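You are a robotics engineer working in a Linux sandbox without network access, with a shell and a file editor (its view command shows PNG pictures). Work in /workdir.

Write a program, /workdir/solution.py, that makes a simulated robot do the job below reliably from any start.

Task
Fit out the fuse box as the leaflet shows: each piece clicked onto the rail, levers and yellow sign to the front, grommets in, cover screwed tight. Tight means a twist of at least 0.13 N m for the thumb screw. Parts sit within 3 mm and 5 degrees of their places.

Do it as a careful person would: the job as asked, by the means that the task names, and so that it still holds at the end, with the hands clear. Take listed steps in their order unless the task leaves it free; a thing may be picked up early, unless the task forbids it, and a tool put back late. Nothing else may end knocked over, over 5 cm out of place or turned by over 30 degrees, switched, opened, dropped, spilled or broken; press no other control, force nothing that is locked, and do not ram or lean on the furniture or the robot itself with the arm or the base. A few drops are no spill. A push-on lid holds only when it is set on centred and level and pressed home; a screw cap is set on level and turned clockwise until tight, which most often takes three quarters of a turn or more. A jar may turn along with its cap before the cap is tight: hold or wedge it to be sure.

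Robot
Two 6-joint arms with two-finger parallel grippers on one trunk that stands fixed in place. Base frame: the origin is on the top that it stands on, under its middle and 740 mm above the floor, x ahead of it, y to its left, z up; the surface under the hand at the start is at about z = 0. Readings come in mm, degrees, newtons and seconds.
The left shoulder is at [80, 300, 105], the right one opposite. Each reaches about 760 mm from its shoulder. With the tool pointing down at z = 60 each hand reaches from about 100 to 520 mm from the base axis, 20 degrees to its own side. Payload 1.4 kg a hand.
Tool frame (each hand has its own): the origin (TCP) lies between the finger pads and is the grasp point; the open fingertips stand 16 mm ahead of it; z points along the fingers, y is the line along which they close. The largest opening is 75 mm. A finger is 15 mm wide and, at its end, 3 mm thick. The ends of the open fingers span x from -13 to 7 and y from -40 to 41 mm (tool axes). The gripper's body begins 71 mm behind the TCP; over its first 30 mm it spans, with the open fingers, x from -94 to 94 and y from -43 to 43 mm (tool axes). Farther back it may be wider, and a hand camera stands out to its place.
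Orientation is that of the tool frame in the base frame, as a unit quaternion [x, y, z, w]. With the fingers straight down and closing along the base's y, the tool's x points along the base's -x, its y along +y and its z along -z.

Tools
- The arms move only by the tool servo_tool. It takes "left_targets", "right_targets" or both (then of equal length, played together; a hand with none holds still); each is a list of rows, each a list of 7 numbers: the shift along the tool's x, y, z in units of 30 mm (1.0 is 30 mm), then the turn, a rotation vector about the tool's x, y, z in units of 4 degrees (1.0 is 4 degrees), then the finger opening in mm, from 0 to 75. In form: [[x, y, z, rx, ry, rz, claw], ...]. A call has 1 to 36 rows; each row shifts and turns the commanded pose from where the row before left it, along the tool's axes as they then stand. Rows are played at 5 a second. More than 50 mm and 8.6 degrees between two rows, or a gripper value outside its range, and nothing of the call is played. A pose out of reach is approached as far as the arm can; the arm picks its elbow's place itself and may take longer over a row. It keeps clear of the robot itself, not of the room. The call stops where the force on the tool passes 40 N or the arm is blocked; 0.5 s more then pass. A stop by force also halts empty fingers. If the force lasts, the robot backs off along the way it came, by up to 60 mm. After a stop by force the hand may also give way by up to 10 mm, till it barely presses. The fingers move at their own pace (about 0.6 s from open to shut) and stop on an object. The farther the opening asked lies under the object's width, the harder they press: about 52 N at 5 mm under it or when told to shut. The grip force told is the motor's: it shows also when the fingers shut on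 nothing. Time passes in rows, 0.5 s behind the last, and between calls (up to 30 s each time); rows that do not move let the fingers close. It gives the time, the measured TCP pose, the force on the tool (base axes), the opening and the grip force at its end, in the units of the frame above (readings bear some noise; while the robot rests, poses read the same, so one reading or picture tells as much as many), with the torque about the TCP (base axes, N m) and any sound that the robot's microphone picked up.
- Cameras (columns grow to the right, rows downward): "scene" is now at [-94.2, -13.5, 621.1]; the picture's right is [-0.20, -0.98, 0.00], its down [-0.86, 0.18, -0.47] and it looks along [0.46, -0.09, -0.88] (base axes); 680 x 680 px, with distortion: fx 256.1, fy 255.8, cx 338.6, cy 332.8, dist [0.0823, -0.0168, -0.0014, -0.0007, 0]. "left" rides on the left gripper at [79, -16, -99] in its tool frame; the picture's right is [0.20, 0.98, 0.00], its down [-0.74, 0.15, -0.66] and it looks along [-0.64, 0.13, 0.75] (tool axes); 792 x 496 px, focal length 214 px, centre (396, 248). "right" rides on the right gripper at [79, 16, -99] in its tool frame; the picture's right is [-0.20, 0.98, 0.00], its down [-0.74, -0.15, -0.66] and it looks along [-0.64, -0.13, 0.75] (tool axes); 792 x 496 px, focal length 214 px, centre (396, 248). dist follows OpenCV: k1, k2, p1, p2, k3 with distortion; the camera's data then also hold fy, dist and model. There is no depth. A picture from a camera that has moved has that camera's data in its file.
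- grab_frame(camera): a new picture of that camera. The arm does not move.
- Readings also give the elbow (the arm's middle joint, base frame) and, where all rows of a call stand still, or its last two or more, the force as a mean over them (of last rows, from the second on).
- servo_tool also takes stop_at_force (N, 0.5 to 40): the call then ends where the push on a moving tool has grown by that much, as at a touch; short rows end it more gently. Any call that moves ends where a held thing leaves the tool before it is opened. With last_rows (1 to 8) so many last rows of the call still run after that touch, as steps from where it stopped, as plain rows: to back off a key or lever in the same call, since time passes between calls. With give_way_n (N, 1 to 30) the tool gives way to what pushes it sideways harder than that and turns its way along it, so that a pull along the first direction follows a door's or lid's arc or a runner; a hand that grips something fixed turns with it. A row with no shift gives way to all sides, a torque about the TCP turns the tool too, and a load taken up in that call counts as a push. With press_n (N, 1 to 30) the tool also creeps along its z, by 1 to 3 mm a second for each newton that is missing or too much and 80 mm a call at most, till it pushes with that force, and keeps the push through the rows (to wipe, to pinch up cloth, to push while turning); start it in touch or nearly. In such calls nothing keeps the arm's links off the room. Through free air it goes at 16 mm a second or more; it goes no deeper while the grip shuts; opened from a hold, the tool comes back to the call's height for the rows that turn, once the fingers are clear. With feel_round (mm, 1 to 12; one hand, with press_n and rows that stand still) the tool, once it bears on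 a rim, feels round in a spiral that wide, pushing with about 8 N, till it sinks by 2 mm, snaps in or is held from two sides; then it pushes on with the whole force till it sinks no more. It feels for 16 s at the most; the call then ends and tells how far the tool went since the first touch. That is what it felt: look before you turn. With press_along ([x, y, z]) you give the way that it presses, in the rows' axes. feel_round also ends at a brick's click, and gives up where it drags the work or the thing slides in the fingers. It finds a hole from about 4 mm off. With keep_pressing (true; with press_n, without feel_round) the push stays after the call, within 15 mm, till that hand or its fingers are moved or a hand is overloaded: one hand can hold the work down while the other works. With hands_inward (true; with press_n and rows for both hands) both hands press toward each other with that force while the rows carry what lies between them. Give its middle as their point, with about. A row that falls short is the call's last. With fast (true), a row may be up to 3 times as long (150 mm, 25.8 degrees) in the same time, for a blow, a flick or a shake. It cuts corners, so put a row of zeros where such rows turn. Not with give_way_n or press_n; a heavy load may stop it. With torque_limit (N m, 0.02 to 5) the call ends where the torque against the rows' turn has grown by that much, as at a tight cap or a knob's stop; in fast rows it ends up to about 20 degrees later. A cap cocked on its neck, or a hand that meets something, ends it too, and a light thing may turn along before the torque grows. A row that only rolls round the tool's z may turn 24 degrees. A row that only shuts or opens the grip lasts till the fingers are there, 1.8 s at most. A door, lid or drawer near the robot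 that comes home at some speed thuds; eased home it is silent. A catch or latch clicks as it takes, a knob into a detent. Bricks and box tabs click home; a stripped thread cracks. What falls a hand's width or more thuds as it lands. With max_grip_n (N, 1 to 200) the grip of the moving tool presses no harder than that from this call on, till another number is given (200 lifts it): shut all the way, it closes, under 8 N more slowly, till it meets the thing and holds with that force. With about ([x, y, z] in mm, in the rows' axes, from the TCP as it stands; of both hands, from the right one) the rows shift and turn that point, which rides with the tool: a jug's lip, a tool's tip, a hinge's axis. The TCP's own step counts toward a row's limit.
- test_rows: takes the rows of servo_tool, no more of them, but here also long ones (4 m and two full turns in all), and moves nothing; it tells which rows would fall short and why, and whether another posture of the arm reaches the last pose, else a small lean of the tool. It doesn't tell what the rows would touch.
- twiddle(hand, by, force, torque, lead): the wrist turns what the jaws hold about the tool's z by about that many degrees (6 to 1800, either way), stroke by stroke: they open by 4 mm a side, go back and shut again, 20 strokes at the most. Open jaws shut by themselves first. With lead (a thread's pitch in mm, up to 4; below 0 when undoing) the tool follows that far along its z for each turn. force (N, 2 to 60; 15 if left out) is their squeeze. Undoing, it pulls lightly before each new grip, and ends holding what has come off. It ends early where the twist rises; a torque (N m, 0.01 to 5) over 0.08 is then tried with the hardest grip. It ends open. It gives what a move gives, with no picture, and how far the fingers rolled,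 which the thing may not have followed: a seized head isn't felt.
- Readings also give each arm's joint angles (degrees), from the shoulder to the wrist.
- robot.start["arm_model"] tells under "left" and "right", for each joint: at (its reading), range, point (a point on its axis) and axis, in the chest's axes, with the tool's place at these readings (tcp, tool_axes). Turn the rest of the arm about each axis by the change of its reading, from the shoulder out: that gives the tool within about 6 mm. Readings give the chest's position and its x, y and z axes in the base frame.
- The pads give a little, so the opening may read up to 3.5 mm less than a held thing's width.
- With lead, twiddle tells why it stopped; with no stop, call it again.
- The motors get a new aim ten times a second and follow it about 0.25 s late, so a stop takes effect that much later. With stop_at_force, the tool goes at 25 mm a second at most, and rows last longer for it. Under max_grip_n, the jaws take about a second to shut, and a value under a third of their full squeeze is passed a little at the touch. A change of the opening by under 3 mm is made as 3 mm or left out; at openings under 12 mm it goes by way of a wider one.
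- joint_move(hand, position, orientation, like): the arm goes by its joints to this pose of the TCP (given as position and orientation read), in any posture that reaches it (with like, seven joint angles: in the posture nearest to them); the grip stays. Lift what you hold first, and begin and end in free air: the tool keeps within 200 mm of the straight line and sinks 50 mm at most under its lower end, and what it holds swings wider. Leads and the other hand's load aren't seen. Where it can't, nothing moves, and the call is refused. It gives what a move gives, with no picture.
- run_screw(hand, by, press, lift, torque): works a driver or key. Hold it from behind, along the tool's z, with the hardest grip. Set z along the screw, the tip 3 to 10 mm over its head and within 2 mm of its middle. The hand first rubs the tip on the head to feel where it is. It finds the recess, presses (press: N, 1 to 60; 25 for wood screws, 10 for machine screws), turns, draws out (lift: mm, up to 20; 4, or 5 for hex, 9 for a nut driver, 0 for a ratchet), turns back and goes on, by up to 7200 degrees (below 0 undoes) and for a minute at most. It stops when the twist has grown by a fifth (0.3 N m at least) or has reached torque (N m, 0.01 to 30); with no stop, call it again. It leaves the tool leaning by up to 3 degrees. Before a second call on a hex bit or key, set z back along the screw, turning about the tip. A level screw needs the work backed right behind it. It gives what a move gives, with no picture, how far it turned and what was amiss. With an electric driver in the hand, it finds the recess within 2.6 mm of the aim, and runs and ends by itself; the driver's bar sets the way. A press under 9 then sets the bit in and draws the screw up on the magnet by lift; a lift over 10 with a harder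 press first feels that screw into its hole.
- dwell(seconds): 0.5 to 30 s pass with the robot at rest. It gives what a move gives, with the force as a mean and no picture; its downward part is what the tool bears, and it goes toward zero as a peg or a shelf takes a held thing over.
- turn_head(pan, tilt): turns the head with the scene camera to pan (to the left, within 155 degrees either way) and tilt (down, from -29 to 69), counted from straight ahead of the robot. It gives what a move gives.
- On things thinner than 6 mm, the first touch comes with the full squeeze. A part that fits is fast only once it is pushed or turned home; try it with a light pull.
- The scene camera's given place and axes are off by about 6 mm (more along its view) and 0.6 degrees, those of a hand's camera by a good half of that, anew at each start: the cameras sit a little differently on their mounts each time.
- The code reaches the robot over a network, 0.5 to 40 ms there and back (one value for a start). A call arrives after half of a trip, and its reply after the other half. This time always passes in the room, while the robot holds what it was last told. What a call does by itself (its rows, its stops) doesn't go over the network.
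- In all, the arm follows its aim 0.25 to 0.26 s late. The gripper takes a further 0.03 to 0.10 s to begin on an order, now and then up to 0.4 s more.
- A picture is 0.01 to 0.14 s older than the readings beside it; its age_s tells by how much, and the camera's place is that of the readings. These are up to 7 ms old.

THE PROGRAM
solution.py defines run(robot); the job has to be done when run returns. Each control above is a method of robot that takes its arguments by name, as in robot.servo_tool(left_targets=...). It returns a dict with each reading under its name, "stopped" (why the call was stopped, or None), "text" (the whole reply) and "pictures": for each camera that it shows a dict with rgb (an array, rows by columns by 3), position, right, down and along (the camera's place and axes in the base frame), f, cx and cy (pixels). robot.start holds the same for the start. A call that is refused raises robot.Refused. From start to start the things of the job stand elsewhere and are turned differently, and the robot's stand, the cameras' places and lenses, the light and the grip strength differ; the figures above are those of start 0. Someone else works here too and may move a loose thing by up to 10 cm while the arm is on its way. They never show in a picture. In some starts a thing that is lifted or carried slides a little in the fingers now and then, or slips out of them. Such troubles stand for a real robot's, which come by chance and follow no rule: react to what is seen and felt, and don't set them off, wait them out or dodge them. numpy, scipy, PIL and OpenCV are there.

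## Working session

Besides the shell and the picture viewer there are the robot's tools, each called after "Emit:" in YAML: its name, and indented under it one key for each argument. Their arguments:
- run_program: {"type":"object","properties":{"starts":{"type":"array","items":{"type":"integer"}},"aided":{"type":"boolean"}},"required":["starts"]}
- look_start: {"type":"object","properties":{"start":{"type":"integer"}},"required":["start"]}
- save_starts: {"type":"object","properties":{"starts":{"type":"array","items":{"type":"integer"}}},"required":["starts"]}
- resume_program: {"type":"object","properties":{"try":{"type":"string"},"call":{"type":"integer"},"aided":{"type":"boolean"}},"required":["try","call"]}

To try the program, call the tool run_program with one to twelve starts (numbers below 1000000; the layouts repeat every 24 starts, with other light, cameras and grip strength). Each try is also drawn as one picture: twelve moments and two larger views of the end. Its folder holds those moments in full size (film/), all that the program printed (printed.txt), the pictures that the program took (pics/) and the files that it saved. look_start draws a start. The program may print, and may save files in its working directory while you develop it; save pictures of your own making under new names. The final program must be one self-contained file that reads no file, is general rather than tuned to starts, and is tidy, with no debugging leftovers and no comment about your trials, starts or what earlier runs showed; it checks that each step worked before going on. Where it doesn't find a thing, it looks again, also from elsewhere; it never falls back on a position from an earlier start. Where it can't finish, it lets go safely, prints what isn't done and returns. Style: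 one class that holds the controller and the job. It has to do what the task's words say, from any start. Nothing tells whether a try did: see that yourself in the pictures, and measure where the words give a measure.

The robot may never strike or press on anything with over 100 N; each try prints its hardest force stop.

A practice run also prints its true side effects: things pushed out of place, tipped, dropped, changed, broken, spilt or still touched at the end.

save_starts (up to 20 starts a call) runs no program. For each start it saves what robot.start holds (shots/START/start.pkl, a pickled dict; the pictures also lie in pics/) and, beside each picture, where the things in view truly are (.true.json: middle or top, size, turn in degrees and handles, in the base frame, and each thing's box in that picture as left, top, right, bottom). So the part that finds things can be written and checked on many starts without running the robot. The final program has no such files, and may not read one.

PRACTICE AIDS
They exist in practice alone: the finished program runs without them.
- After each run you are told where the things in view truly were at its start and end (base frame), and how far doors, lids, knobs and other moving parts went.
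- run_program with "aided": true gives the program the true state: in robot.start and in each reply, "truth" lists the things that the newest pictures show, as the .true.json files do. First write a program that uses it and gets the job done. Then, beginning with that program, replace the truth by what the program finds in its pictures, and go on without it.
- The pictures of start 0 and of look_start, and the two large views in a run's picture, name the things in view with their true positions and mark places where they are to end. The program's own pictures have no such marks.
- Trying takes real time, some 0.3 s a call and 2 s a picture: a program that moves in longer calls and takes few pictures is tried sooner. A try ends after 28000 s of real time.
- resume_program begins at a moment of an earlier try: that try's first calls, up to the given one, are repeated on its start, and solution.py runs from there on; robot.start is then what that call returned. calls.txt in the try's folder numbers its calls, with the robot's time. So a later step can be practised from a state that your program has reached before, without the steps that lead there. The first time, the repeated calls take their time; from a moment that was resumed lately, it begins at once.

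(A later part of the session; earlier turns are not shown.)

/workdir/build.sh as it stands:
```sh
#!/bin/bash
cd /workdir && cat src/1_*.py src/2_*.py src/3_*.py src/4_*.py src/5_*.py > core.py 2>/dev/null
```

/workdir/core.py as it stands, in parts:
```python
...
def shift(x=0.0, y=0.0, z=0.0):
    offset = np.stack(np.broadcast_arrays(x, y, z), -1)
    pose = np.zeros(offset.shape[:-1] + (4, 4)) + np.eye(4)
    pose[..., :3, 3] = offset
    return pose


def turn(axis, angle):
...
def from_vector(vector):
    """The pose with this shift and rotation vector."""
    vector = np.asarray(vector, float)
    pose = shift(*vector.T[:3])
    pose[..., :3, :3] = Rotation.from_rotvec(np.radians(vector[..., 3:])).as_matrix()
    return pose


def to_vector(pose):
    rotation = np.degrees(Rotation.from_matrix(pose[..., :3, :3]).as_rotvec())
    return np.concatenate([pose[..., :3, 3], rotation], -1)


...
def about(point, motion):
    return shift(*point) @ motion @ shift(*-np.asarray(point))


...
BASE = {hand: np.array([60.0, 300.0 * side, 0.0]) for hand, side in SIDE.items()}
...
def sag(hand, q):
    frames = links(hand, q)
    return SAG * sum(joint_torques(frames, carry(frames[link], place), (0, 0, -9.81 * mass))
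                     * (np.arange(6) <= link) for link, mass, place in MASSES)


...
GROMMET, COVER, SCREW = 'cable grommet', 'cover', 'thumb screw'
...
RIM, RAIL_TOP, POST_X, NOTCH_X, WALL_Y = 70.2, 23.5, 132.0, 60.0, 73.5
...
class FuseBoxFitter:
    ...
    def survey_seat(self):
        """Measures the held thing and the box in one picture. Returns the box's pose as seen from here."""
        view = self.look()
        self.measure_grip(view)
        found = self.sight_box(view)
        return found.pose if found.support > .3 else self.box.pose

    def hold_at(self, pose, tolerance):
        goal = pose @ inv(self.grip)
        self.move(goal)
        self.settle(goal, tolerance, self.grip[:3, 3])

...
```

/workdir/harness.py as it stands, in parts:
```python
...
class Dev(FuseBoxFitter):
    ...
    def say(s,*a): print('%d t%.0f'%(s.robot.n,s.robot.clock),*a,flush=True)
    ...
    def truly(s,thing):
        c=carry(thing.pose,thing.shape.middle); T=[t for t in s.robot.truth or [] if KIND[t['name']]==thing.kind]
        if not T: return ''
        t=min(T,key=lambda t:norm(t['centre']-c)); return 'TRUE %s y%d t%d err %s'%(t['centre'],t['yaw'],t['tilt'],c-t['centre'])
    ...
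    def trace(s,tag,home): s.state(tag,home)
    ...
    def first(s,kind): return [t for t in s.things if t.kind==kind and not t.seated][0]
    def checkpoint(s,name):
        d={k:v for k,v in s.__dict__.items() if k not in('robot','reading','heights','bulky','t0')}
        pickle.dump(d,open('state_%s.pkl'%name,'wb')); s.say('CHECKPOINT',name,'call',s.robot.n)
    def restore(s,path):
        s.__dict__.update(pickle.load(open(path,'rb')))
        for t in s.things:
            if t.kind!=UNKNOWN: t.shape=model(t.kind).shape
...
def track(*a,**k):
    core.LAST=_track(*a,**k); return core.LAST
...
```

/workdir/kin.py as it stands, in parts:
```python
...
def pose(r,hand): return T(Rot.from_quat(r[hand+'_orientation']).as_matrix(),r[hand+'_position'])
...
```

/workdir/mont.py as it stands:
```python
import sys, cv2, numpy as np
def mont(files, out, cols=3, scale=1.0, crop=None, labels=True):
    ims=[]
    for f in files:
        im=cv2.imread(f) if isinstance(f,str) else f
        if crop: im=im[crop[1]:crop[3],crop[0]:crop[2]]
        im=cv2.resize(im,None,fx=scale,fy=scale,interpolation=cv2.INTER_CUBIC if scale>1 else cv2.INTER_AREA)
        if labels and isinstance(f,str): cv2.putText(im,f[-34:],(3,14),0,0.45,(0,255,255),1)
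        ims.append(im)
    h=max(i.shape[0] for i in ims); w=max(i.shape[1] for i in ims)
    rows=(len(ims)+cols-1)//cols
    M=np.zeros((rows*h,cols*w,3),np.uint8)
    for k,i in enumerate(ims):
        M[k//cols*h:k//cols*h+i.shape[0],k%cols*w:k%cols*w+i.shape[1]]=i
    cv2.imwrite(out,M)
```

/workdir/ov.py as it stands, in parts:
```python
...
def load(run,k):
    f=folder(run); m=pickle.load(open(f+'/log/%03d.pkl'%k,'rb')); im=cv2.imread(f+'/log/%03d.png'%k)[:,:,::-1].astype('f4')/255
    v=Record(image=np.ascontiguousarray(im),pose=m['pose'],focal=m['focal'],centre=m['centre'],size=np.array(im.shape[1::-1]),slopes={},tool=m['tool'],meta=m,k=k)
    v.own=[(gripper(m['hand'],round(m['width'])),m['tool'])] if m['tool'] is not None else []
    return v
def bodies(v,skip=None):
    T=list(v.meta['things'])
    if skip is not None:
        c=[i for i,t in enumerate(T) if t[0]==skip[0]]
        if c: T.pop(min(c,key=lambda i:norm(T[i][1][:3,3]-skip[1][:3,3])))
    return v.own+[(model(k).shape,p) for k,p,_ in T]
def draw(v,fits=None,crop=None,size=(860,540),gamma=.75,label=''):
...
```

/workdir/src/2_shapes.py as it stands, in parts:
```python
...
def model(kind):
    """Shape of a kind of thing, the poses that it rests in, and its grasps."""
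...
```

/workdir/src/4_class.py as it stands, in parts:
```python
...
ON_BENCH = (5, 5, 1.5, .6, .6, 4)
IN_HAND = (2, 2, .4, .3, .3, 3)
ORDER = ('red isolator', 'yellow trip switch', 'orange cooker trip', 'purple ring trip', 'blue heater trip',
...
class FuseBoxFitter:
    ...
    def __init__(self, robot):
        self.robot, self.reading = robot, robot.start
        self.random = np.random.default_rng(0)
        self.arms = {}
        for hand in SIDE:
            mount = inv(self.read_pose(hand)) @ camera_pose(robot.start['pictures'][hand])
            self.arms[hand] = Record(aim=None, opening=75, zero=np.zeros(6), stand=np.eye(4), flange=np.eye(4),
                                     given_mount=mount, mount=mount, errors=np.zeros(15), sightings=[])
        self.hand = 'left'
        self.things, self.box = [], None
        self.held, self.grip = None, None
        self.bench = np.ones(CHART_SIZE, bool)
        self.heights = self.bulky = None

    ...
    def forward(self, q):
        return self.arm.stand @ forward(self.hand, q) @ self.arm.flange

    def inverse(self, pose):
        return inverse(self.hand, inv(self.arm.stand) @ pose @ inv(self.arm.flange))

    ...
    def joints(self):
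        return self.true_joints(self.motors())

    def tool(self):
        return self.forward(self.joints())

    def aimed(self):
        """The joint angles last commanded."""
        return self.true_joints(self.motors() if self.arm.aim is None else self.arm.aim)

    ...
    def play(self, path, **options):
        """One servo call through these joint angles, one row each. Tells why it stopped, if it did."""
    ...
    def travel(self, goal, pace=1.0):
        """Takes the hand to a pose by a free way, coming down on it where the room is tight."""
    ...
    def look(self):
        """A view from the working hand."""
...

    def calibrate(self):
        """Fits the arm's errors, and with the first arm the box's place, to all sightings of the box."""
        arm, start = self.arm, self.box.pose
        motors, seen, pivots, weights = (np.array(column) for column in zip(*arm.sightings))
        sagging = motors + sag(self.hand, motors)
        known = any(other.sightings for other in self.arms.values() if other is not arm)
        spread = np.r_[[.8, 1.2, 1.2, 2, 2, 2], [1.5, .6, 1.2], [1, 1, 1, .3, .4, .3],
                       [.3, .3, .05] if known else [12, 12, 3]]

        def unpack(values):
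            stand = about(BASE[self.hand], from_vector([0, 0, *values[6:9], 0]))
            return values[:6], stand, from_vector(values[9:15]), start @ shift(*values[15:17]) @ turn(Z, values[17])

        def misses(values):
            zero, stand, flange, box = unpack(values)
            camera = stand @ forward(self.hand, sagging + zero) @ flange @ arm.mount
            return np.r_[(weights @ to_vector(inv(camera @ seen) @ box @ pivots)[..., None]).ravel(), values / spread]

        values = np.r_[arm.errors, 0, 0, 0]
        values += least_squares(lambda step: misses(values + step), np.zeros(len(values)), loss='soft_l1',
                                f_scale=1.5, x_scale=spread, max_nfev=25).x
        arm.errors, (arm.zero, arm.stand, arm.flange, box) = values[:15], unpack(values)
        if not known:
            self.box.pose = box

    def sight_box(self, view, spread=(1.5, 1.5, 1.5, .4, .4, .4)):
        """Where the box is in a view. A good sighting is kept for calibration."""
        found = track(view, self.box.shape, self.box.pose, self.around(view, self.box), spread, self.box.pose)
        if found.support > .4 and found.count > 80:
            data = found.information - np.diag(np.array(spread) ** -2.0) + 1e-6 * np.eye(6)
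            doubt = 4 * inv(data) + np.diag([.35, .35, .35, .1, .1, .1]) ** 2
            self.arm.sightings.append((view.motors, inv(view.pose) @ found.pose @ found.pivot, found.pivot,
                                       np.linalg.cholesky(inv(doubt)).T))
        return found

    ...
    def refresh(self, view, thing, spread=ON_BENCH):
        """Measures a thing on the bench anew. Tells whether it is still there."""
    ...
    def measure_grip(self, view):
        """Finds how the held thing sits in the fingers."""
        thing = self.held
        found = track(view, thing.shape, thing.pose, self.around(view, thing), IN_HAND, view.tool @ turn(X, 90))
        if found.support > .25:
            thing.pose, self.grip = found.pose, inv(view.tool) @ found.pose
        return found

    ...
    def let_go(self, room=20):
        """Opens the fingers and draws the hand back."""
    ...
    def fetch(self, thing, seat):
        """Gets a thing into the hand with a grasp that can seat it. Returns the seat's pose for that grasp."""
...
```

View /workdir/v/a.png

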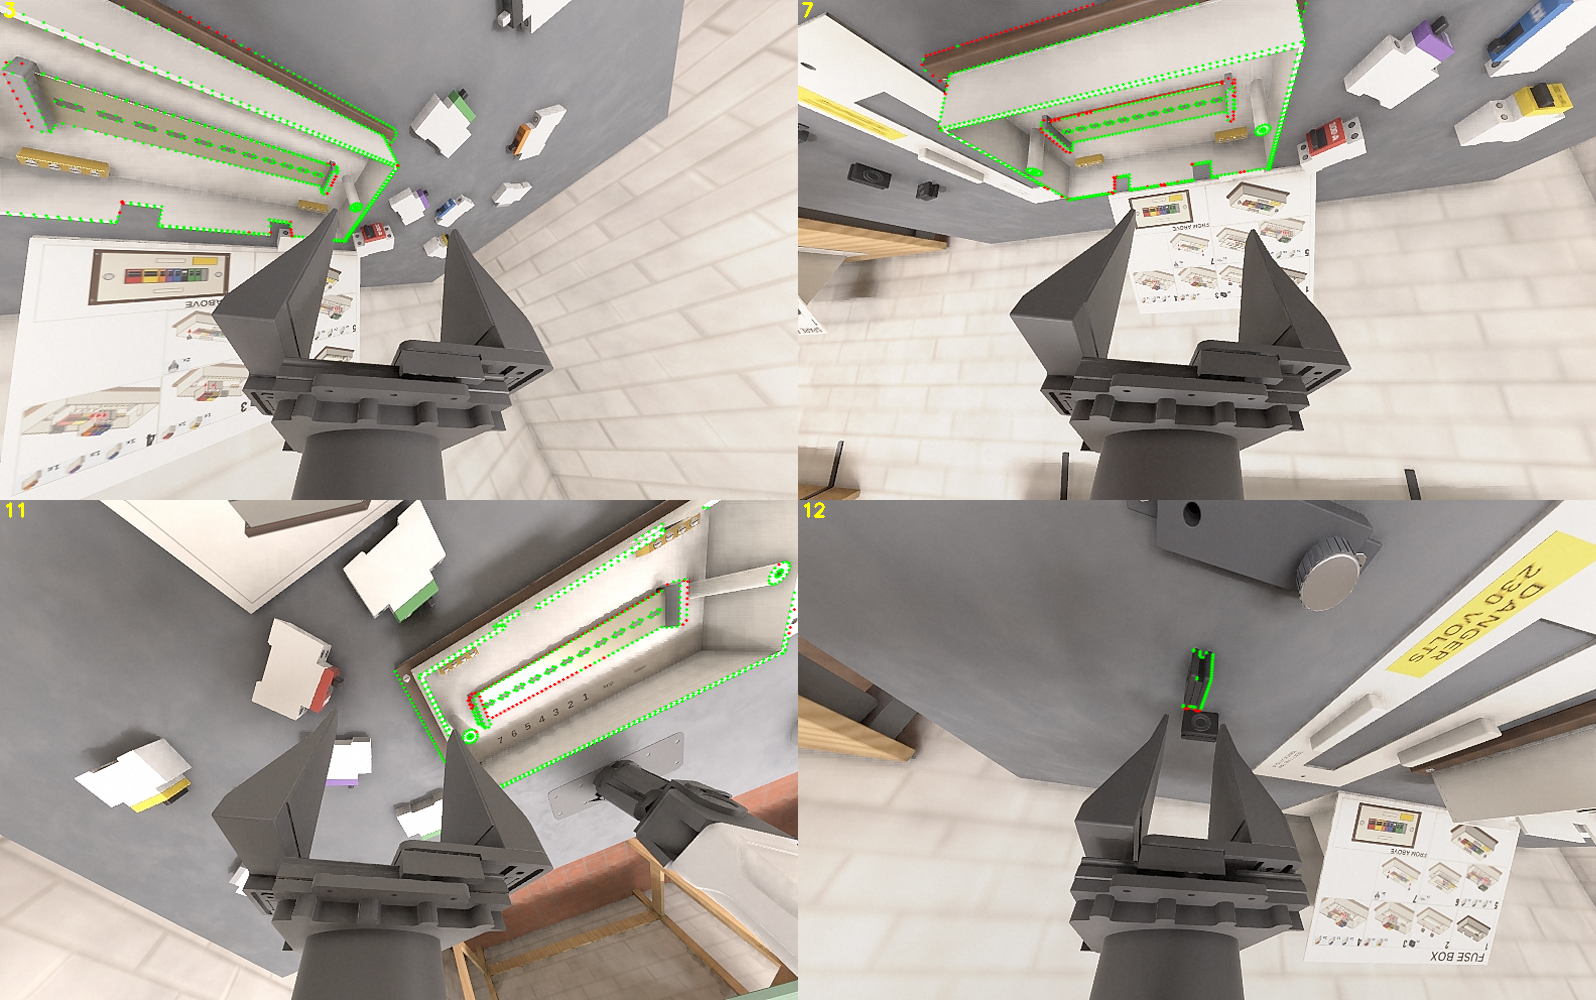

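```bash
cd /workdir && python - <<'E'
p='src/4_class.py'; s=open(p).read()
a=s.index("    def calibrate(self)"); b=s.index("    def sight_box")
s=s[:a]+'''    def calibrate(self):
        """Fits the joints' zeros, the arm's stand and its flange to all sightings of the box."""
        arm = self.arm
        motors, seen, pivots, weights = (np.array(column) for column in zip(*arm.sightings))
        sagging = motors + sag(self.hand, motors)
        spread = np.r_[[3, 1.2, 1.2, 2, 2, 2], [15, 15, 1.5, .6, 1.2], [1, 1, 1, .3, .4, .3]]

        def unpack(errors):
            return errors[:6], about(BASE[self.hand], from_vector([*errors[6:11], 0])), from_vector(errors[11:])

        def misses(step):
            zero, stand, flange = unpack(arm.errors + step)
            camera = stand @ forward(self.hand, sagging + zero) @ flange @ arm.mount
            miss = to_vector(inv(camera @ seen) @ self.box.pose @ pivots)
            return np.r_[(weights @ miss[..., None]).ravel(), (arm.errors + step) / spread]

        arm.errors = arm.errors + least_squares(misses, np.zeros(len(spread)), loss='soft_l1', f_scale=1.5,
                                                x_scale=spread, max_nfev=25).x
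        arm.zero, arm.stand, arm.flange = unpack(arm.errors)

'''+s[b:]
s=s.replace("errors=np.zeros(15)","errors=np.zeros(17)")
s=s.replace("IN_HAND = (2, 2, .4, .3, .3, 3)","IN_HAND = (5, 5, .4, .3, .3, 3)")
open(p,'w').write(s)
E
./build.sh
cat > t_grip.py <<'E'
from ov import *
import ov,time
np.set_printoptions(precision=1,suppress=True,linewidth=220)
out=[]
for run,k in (('14:3',22),('14:3',23),('13:3',38),('13:3',16),('13:3',27),('14:13',14),('13:51',17)):
    v=load(run,k); kind=v.meta['held']; prior=[p for kk,p,_ in sorted(v.meta['things'],key=lambda t:norm(t[1][:3,3]-v.tool[:3,3])) if kk==kind][0]
    for sp in ((2,2,.4,.3,.3,3),(5,5,.4,.3,.3,3)):
        t=time.time(); f=track(v,model(kind).shape,prior,bodies(v,(kind,prior)),sp,v.tool@turn(X,90))
        print(run,k,kind,'%.2f n%d'%(f.support,f.count),to_vector(inv(v.tool)@f.pose@inv(inv(v.tool)@prior)),'%.2fs'%(time.time()-t))
    out.append(draw(v,[(kind,f.pose)],'auto',(560,350)))
mont(out[:6],'v/a.png',3)
E
python t_grip.py
cat > solution.py <<'E'
import sys
sys.path.insert(0,'/workdir')
from harness import *
def run(robot):
    s=Dev(robot); s.restore('/workdir/runs/013_start51/state_cover.pkl'); s.verbose=True
    t=s.held; home=s.survey_seat()@shift(z=RIM)
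    s.hold_at(home@shift(z=8),1); home=s.survey_seat()@shift(z=RIM)
    for k in range(3): s.hold_at(home@shift(z=2.2),.5); s.trace('over',home)
    s.play([s.aimed()+s.inverse(shift(z=-3)@s.tool())[0]-s.joints()]); s.trace('down',home)
    s.let_go(12); t.seated=True; s.look(); s.say(s.truly(t)); t.pose=s.box.pose@shift(z=RIM)
    cover=t
    t=s.first(SCREW); seat=s.fetch(t,shift(POST_X,0,RIM-7))
    s.travel(s.box.pose@shift(z=25)@seat@inv(s.grip),.6)
    v=s.look(); s.measure_grip(v); s.sight_box(v); s.refresh(v,cover,(2,2,1.5,.4,.4,.5))
    home=cover.pose@shift(z=-RIM)@seat
    s.hold_at(home@shift(z=15),.5); s.trace('over',home)
    v=s.look(); s.measure_grip(v); s.refresh(v,cover,(2,2,1.5,.4,.4,.5)); s.say(s.truly(t))
    s.checkpoint('screw_over')
E
```

```text
14:3 22 red isolator 0.38 n83 [ 0.2  0.1  1.8 -0.   5.6  0.1] 0.67s
14:3 22 red isolator 0.65 n141 [-2.9  0.2  6.   0.1  6.6  0. ] 0.26s
14:3 23 red isolator 0.53 n115 [-1.2  0.2  1.6 -0.1  0.6  0. ] 0.26s
14:3 23 red isolator 0.68 n149 [-3.2 -0.   4.5  0.2  1.2  0. ] 0.26s
13:3 38 orange cooker trip 0.60 n109 [ 1.5  0.2  6.   0.1 -1.7  0. ] 0.23s
13:3 38 orange cooker trip 0.72 n130 [ 0.6  0.3  6.8  0.  -0.6 -0. ] 0.23s
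13:3 16 red isolator 0.68 n147 [0.5 0.2 2.8 0.  1.1 0.1] 0.26s
13:3 16 red isolator 0.69 n149 [0.4 0.2 2.9 0.  1.1 0.1] 0.25s
13:3 27 yellow trip switch 0.62 n155 [-1.   0.3  0.3  0.2  0.8  0. ] 0.26s
13:3 27 yellow trip switch 0.62 n155 [-1.   0.3  0.3  0.2  0.8  0. ] 0.27s
14:13 14 cable grommet 0.54 n29 [-0.2 -0.   0.4  0.   0.7  0. ] 0.18s
14:13 14 cable grommet 0.57 n30 [-0.8  0.1  0.9  0.   1.1  0. ] 0.17s
13:51 17 thumb screw 0.85 n37 [-2.   0.1 -0.9  0.   1.   0. ] 0.12s
13:51 17 thumb screw 0.79 n36 [-2.2  0.1 -0.7  0.   0.3  0. ] 0.11s
```

View /workdir/v/a.png

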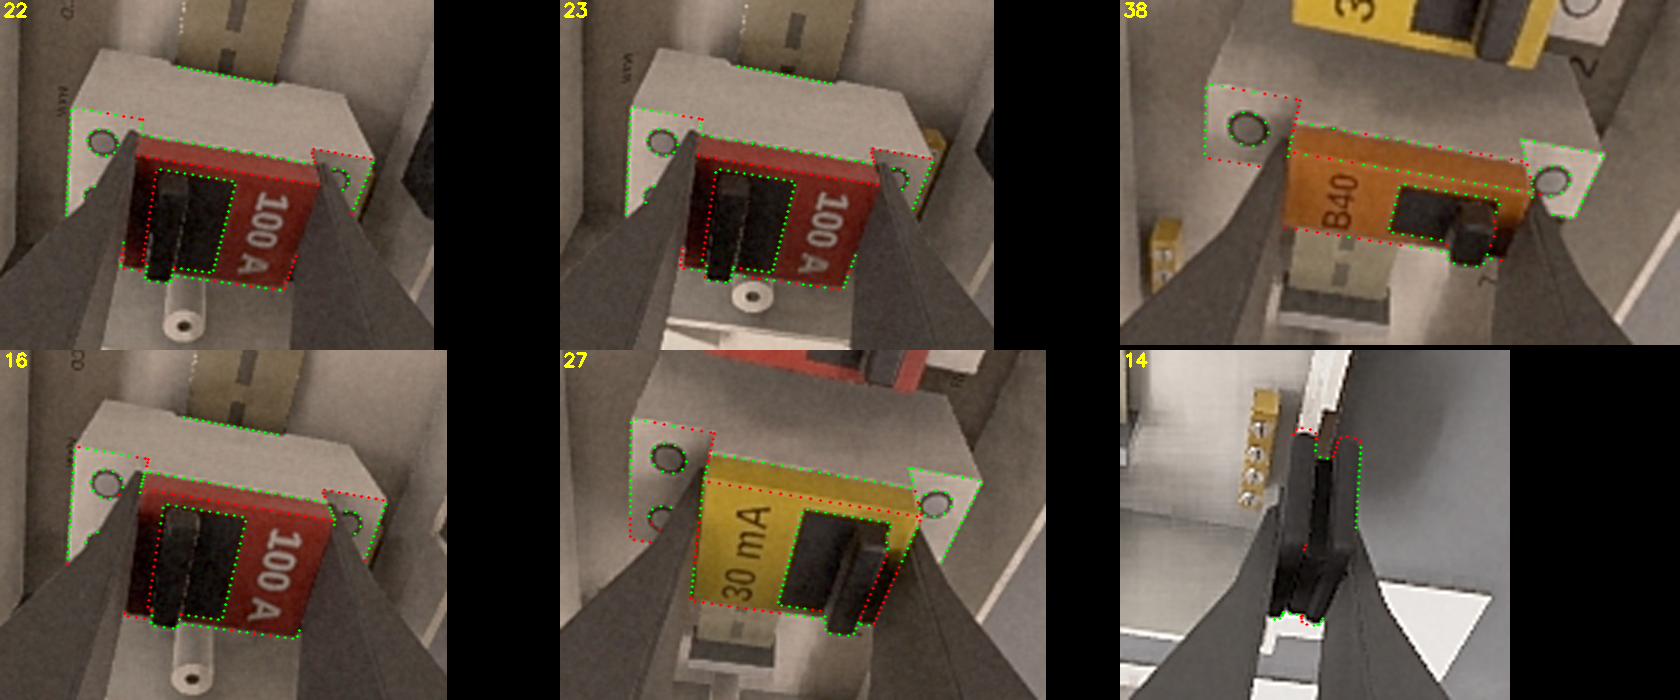

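Emit:
resume_program:
  try: "013_start51"
  call: 36
  aided: true

```text
start 51: the program crashed; ended at 62 s after 0 calls; force stops 0; side effects: fb cover is still touched; picture: runs/015_start51/film.png
truly, at the start (base frame, mm): cable grommet middle [335.0, -82.0, 13.0], turned -92.0 degrees; cable grommet middle [295.0, -104.0, 13.0], turned -104.0 degrees; fuse box cover middle [230.0, 88.0, 10.0], turned -17.0 degrees; isolator middle [224.0, 823.0, 18.0], turned -111.0 degrees; trip switch middle [79.0, 514.0, 18.0], turned 18.0 degrees; cooker trip middle [251.0, 706.0, 9.0], turned 125.0 degrees; ring trip middle [217.0, 591.0, 9.0], turned 57.0 degrees; heater trip middle [134.0, 758.0, 9.0], turned 6.0 degrees; shed trip middle [343.0, 619.0, 9.0], turned -176.0 degrees; lighting trip middle [461.0, 690.0, 9.0], turned -113.0 degrees; lighting trip middle [410.0, 837.0, 9.0], turned -54.0 degrees; blanking piece middle [414.0, 511.0, 9.0], turned -119.0 degrees; thumb screw middle [220.0, -63.0, 19.0], turned -90.0 degrees; thumb screw middle [220.0, -117.0, 19.0], turned -90.0 degrees; leaflet middle [579.0, 400.0, 133.0], turned -90.0 degrees
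truly, at the end (base frame, mm): cable grommet middle [335.0, -82.0, 13.0], turned -92.0 degrees; cable grommet middle [295.0, -104.0, 13.0], turned -104.0 degrees; fuse box cover middle [286.0, 347.0, 111.0], turned -90.0 degrees; isolator middle [224.0, 823.0, 18.0], turned -111.0 degrees; trip switch middle [79.0, 514.0, 18.0], turned 18.0 degrees; cooker trip middle [251.0, 706.0, 9.0], turned 125.0 degrees; ring trip middle [217.0, 591.0, 9.0], turned 57.0 degrees; heater trip middle [134.0, 758.0, 9.0], turned 6.0 degrees; shed trip middle [343.0, 619.0, 9.0], turned -176.0 degrees; lighting trip middle [461.0, 690.0, 9.0], turned -113.0 degrees; lighting trip middle [410.0, 837.0, 9.0], turned -54.0 degrees; blanking piece middle [414.0, 511.0, 9.0], turned -119.0 degrees; thumb screw middle [220.0, -63.0, 19.0], turned -90.0 degrees; thumb screw middle [220.0, -117.0, 19.0], turned -90.0 degrees; leaflet middle [579.0, 400.0, 133.0], turned -90.0 degrees
Traceback (most recent call last):
  File "solution.py", line 5, in run
    s=Dev(robot); s.restore('/workdir/runs/013_start51/state_cover.pkl'); s.verbose=True
  File "/workdir/harness.py", line 32, in __init__
    super().__init__(Spy(robot)); s.t0=time.time(); s.k=0; os.makedirs('log',exist_ok=True)
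    ~~~~~~~~~~~~~~~~^^^^^^^^^^^^
  File "/workdir/core.py", line 633, in __init__
    mount = inv(self.read_pose(hand)) @ camera_pose(robot.start['pictures'][hand])
                                                    ~~~~~~~~~~~~~~~~~~~~~~~^^^^^^
KeyError: 'left'
```

```bash
cd /workdir; ls; wc -l src/*.py harness.py solution.py ov.py; cat build.sh; cat harness.py; cat solution.py
```

```text
__pycache__
a_cal.py
a_cal2.py
a_fr.py
a_id.py
a_kin.py
a_kin2.py
a_kin_t.py
a_kp.py
ba0.py
boxfits.pkl
build.sh
c_small.py
core.py
core0.py
dev.py
harness.py
kin.py
lay.py
m_box.py
m_cov.py
m_fing.py
m_piece.py
m_piece2.py
m_small.py
models.py
mont.py
ov.py
pics
runs
shots
show.py
solution.py
src
start0
t1.py
t2.py
t_arm.py
t_grip.py
v
vis.py
  139 src/1_geometry.py
  257 src/2_shapes.py
  198 src/3_vision.py
  538 src/4_class.py
  106 src/5_job.py
   87 harness.py
   18 solution.py
   36 ov.py
 1379 total
#!/bin/bash
cd /workdir && cat src/1_*.py src/2_*.py src/3_*.py src/4_*.py src/5_*.py > core.py 2>/dev/null
import os
os.environ['OPENBLAS_NUM_THREADS']='1'
import sys,time,pickle,re,json,glob,traceback
import core
from core import *
cv2.setNumThreads(1)
np.set_printoptions(precision=1,suppress=True,linewidth=220)
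KIND={'isolator':ORDER[0],'trip switch':ORDER[1],'cooker trip':ORDER[2],'ring trip':ORDER[3],'heater trip':ORDER[4],'shed trip':ORDER[5],'lighting trip':ORDER[6],'blanking piece':ORDER[8],'cable grommet':GROMMET,'fuse box cover':COVER,'thumb screw':SCREW,'leaflet':LEAFLET}
def true_pose(t):
    k=KIND[t['name']]; m=model(k); mid=m.shape.middle
    if k==LEAFLET: return shift(*t['centre'][:2])@turn(Z,t['yaw'])
    R=turn(Z,t['yaw'])
    if t['tilt']>45: R=R@turn(Y,90)@turn(Z,180) if k in CAPS else R@turn(Y,90)
    return shift(*t['centre'])@R@shift(*-mid)
def fmt(M):
    return '%s ypr%s'%(M[:3,3],Rotation.from_matrix(M[:3,:3]).as_euler('ZYX',degrees=True) if abs(M[2,0])<.8 else np.array([np.degrees(np.arctan2(M[1,2],M[0,2])),M[2,0]*90]))
class Spy:
    """counts calls, prints sounds and stops"""
    def __init__(s,robot): s.r=robot; s.start=robot.start; s.Refused=robot.Refused; s.n=0; s.pics=0; s.truth=None; s.clock=robot.start['clock']
    def __getattr__(s,name):
        f=getattr(s.r,name)
        def g(**kw):
            r=f(**kw); s.n+=1; s.clock=r.get('clock',s.clock)
            if name=='grab_frame': s.truth=r.get('truth'); s.pics+=1
            for l in r['text'].split('\n'):
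                if re.search('sound|heard|microph|fell short|falls short',l) and 'none' not in l: print('   [%d] %s'%(s.n,l[:300]))
            if r.get('stopped'): print('   [%d] STOP %s'%(s.n,r['stopped'][:300]))
            return r
        return g
class Dev(FuseBoxFitter):
    def __init__(s,robot):
        super().__init__(Spy(robot)); s.t0=time.time(); s.k=0; os.makedirs('log',exist_ok=True)
    def say(s,*a): print('%d t%.0f'%(s.robot.n,s.robot.clock),*a,flush=True)
    def record(s,view,cam):
        view.k=s.k=s.k+1
        cv2.imwrite('log/%03d.png'%view.k,(view.image[:,:,::-1]*255).round().astype('u1'))
        view.meta=dict(motors=getattr(view,'motors',None),mount=s.arm.mount,zero=s.arm.zero,cam=cam,pose=view.pose,focal=view.focal,centre=view.centre,tool=getattr(view,'tool',None),width=s.width,hand=s.hand,truth=s.robot.truth,call=s.robot.n,
            things=[(t.kind,t.pose,t.seated) for t in s.things if t.kind!=UNKNOWN],held=s.held and s.held.kind,fits=[])
        s.dump(view)
    def dump(s,view): pickle.dump(view.meta,open('log/%03d.pkl'%view.k,'wb'))
    def note(s,view,kind,pose): view.meta['fits'].append((kind,pose)); s.dump(view)
    def look(s):
        v=super().look(); s.record(v,s.hand); return v
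    def truly(s,thing):
        c=carry(thing.pose,thing.shape.middle); T=[t for t in s.robot.truth or [] if KIND[t['name']]==thing.kind]
        if not T: return ''
        t=min(T,key=lambda t:norm(t['centre']-c)); return 'TRUE %s y%d t%d err %s'%(t['centre'],t['yaw'],t['tilt'],c-t['centre'])
    def sight_box(s,view,*a):
        f=super().sight_box(view,*a); s.note(view,BOX,f.pose); s.say('#%d box %.2f n%d'%(view.k,f.support,f.count),to_vector(inv(s.box.pose)@f.pose)); return f
    def refresh(s,view,thing,*a):
        p=thing.pose; ok=super().refresh(view,thing,*a); s.note(view,thing.kind,thing.pose)
        s.say('#%d see'%view.k,thing.kind,ok,'%.2f'%core.LAST.support,'moved',to_vector(inv(p)@thing.pose),'facing %.1f'%thing.facing,s.truly(thing)); return ok
    def measure_grip(s,view):
        g=s.grip; f=super().measure_grip(view); s.note(view,s.held.kind,f.pose); s.say('#%d grip %.2f n%d'%(view.k,f.support,f.count),to_vector(s.grip@inv(g)),'w',s.width); return f
    def plan(s,thing,*a):
        t=time.time(); p=super().plan(thing,*a); s.say('plan',thing.kind,p.hand,'cost %.1f'%p.cost,'lean',p.grasp.lean,'w',p.grasp.width,'final' if p.final else fmt(p.target),'%.1fs'%(time.time()-t)); return p
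    def state(s,tag,box=None,seat=None):
        r=s.reading; h=s.hand; e=''
        if s.held: e=to_vector(inv((s.box.pose if box is None else box)@(np.eye(4) if seat is None else seat))@s.tool()@s.grip)
        s.say(tag,e,'lag',(s.forward(s.aimed())-s.tool())[:3,3],'F',r[h+'_ft_force'],'w',s.width)
    def settle(s,goal,tolerance=1.,point=(0,0,0),tries=5):
        n=s.robot.n; e0=norm(carry(goal,point)-carry(s.tool(),point)); super().settle(goal,tolerance,point,tries)
        if s.verbose: s.say('  settle %.1f -> %.1f (%.1f deg) in %d'%(e0,norm(carry(goal,point)-carry(s.tool(),point)),apart(goal,s.tool())[1],s.robot.n-n))
    verbose=False
    def trace(s,tag,home): s.state(tag,home)
    def mark(s,name): s.checkpoint(name)
    def first(s,kind): return [t for t in s.things if t.kind==kind and not t.seated][0]
    def checkpoint(s,name):
        d={k:v for k,v in s.__dict__.items() if k not in('robot','reading','heights','bulky','t0')}
        pickle.dump(d,open('state_%s.pkl'%name,'wb')); s.say('CHECKPOINT',name,'call',s.robot.n)
    def restore(s,path):
        s.__dict__.update(pickle.load(open(path,'rb')))
        for t in s.things:
            if t.kind!=UNKNOWN: t.shape=model(t.kind).shape
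    def cheat(s,start,box):
        """coarse map from the saved truth"""
        seen={}
        for c in ('scene','left','right'):
            for t in json.load(open('/workdir/shots/%d/pics/000_%s.true.json'%(start%24,c)))['things']: seen[tuple(t['centre'])]=t
        s.box=s.add(BOX,box)
        for t in seen.values(): s.add(KIND[t['name']],true_pose(t))
        s.add(HOLDER,box@shift(440,-60))
        s.bench[:cells(np.array([-20,0.]))[0]]=False
_track=core.track
def track(*a,**k):
    core.LAST=_track(*a,**k); return core.LAST
core.track=track
import sys
sys.path.insert(0,'/workdir')
from harness import *
def run(robot):
    s=Dev(robot); s.restore('/workdir/runs/013_start51/state_cover.pkl'); s.verbose=True
    t=s.held; home=s.survey_seat()@shift(z=RIM)
    s.hold_at(home@shift(z=8),1); home=s.survey_seat()@shift(z=RIM)
    for k in range(3): s.hold_at(home@shift(z=2.2),.5); s.trace('over',home)
    s.play([s.aimed()+s.inverse(shift(z=-3)@s.tool())[0]-s.joints()]); s.trace('down',home)
    s.let_go(12); t.seated=True; s.look(); s.say(s.truly(t)); t.pose=s.box.pose@shift(z=RIM)
    cover=t
    t=s.first(SCREW); seat=s.fetch(t,shift(POST_X,0,RIM-7))
    s.travel(s.box.pose@shift(z=25)@seat@inv(s.grip),.6)
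    v=s.look(); s.measure_grip(v); s.sight_box(v); s.refresh(v,cover,(2,2,1.5,.4,.4,.5))
    home=cover.pose@shift(z=-RIM)@seat
    s.hold_at(home@shift(z=15),.5); s.trace('over',home)
    v=s.look(); s.measure_grip(v); s.refresh(v,cover,(2,2,1.5,.4,.4,.5)); s.say(s.truly(t))
    s.checkpoint('screw_over')
```

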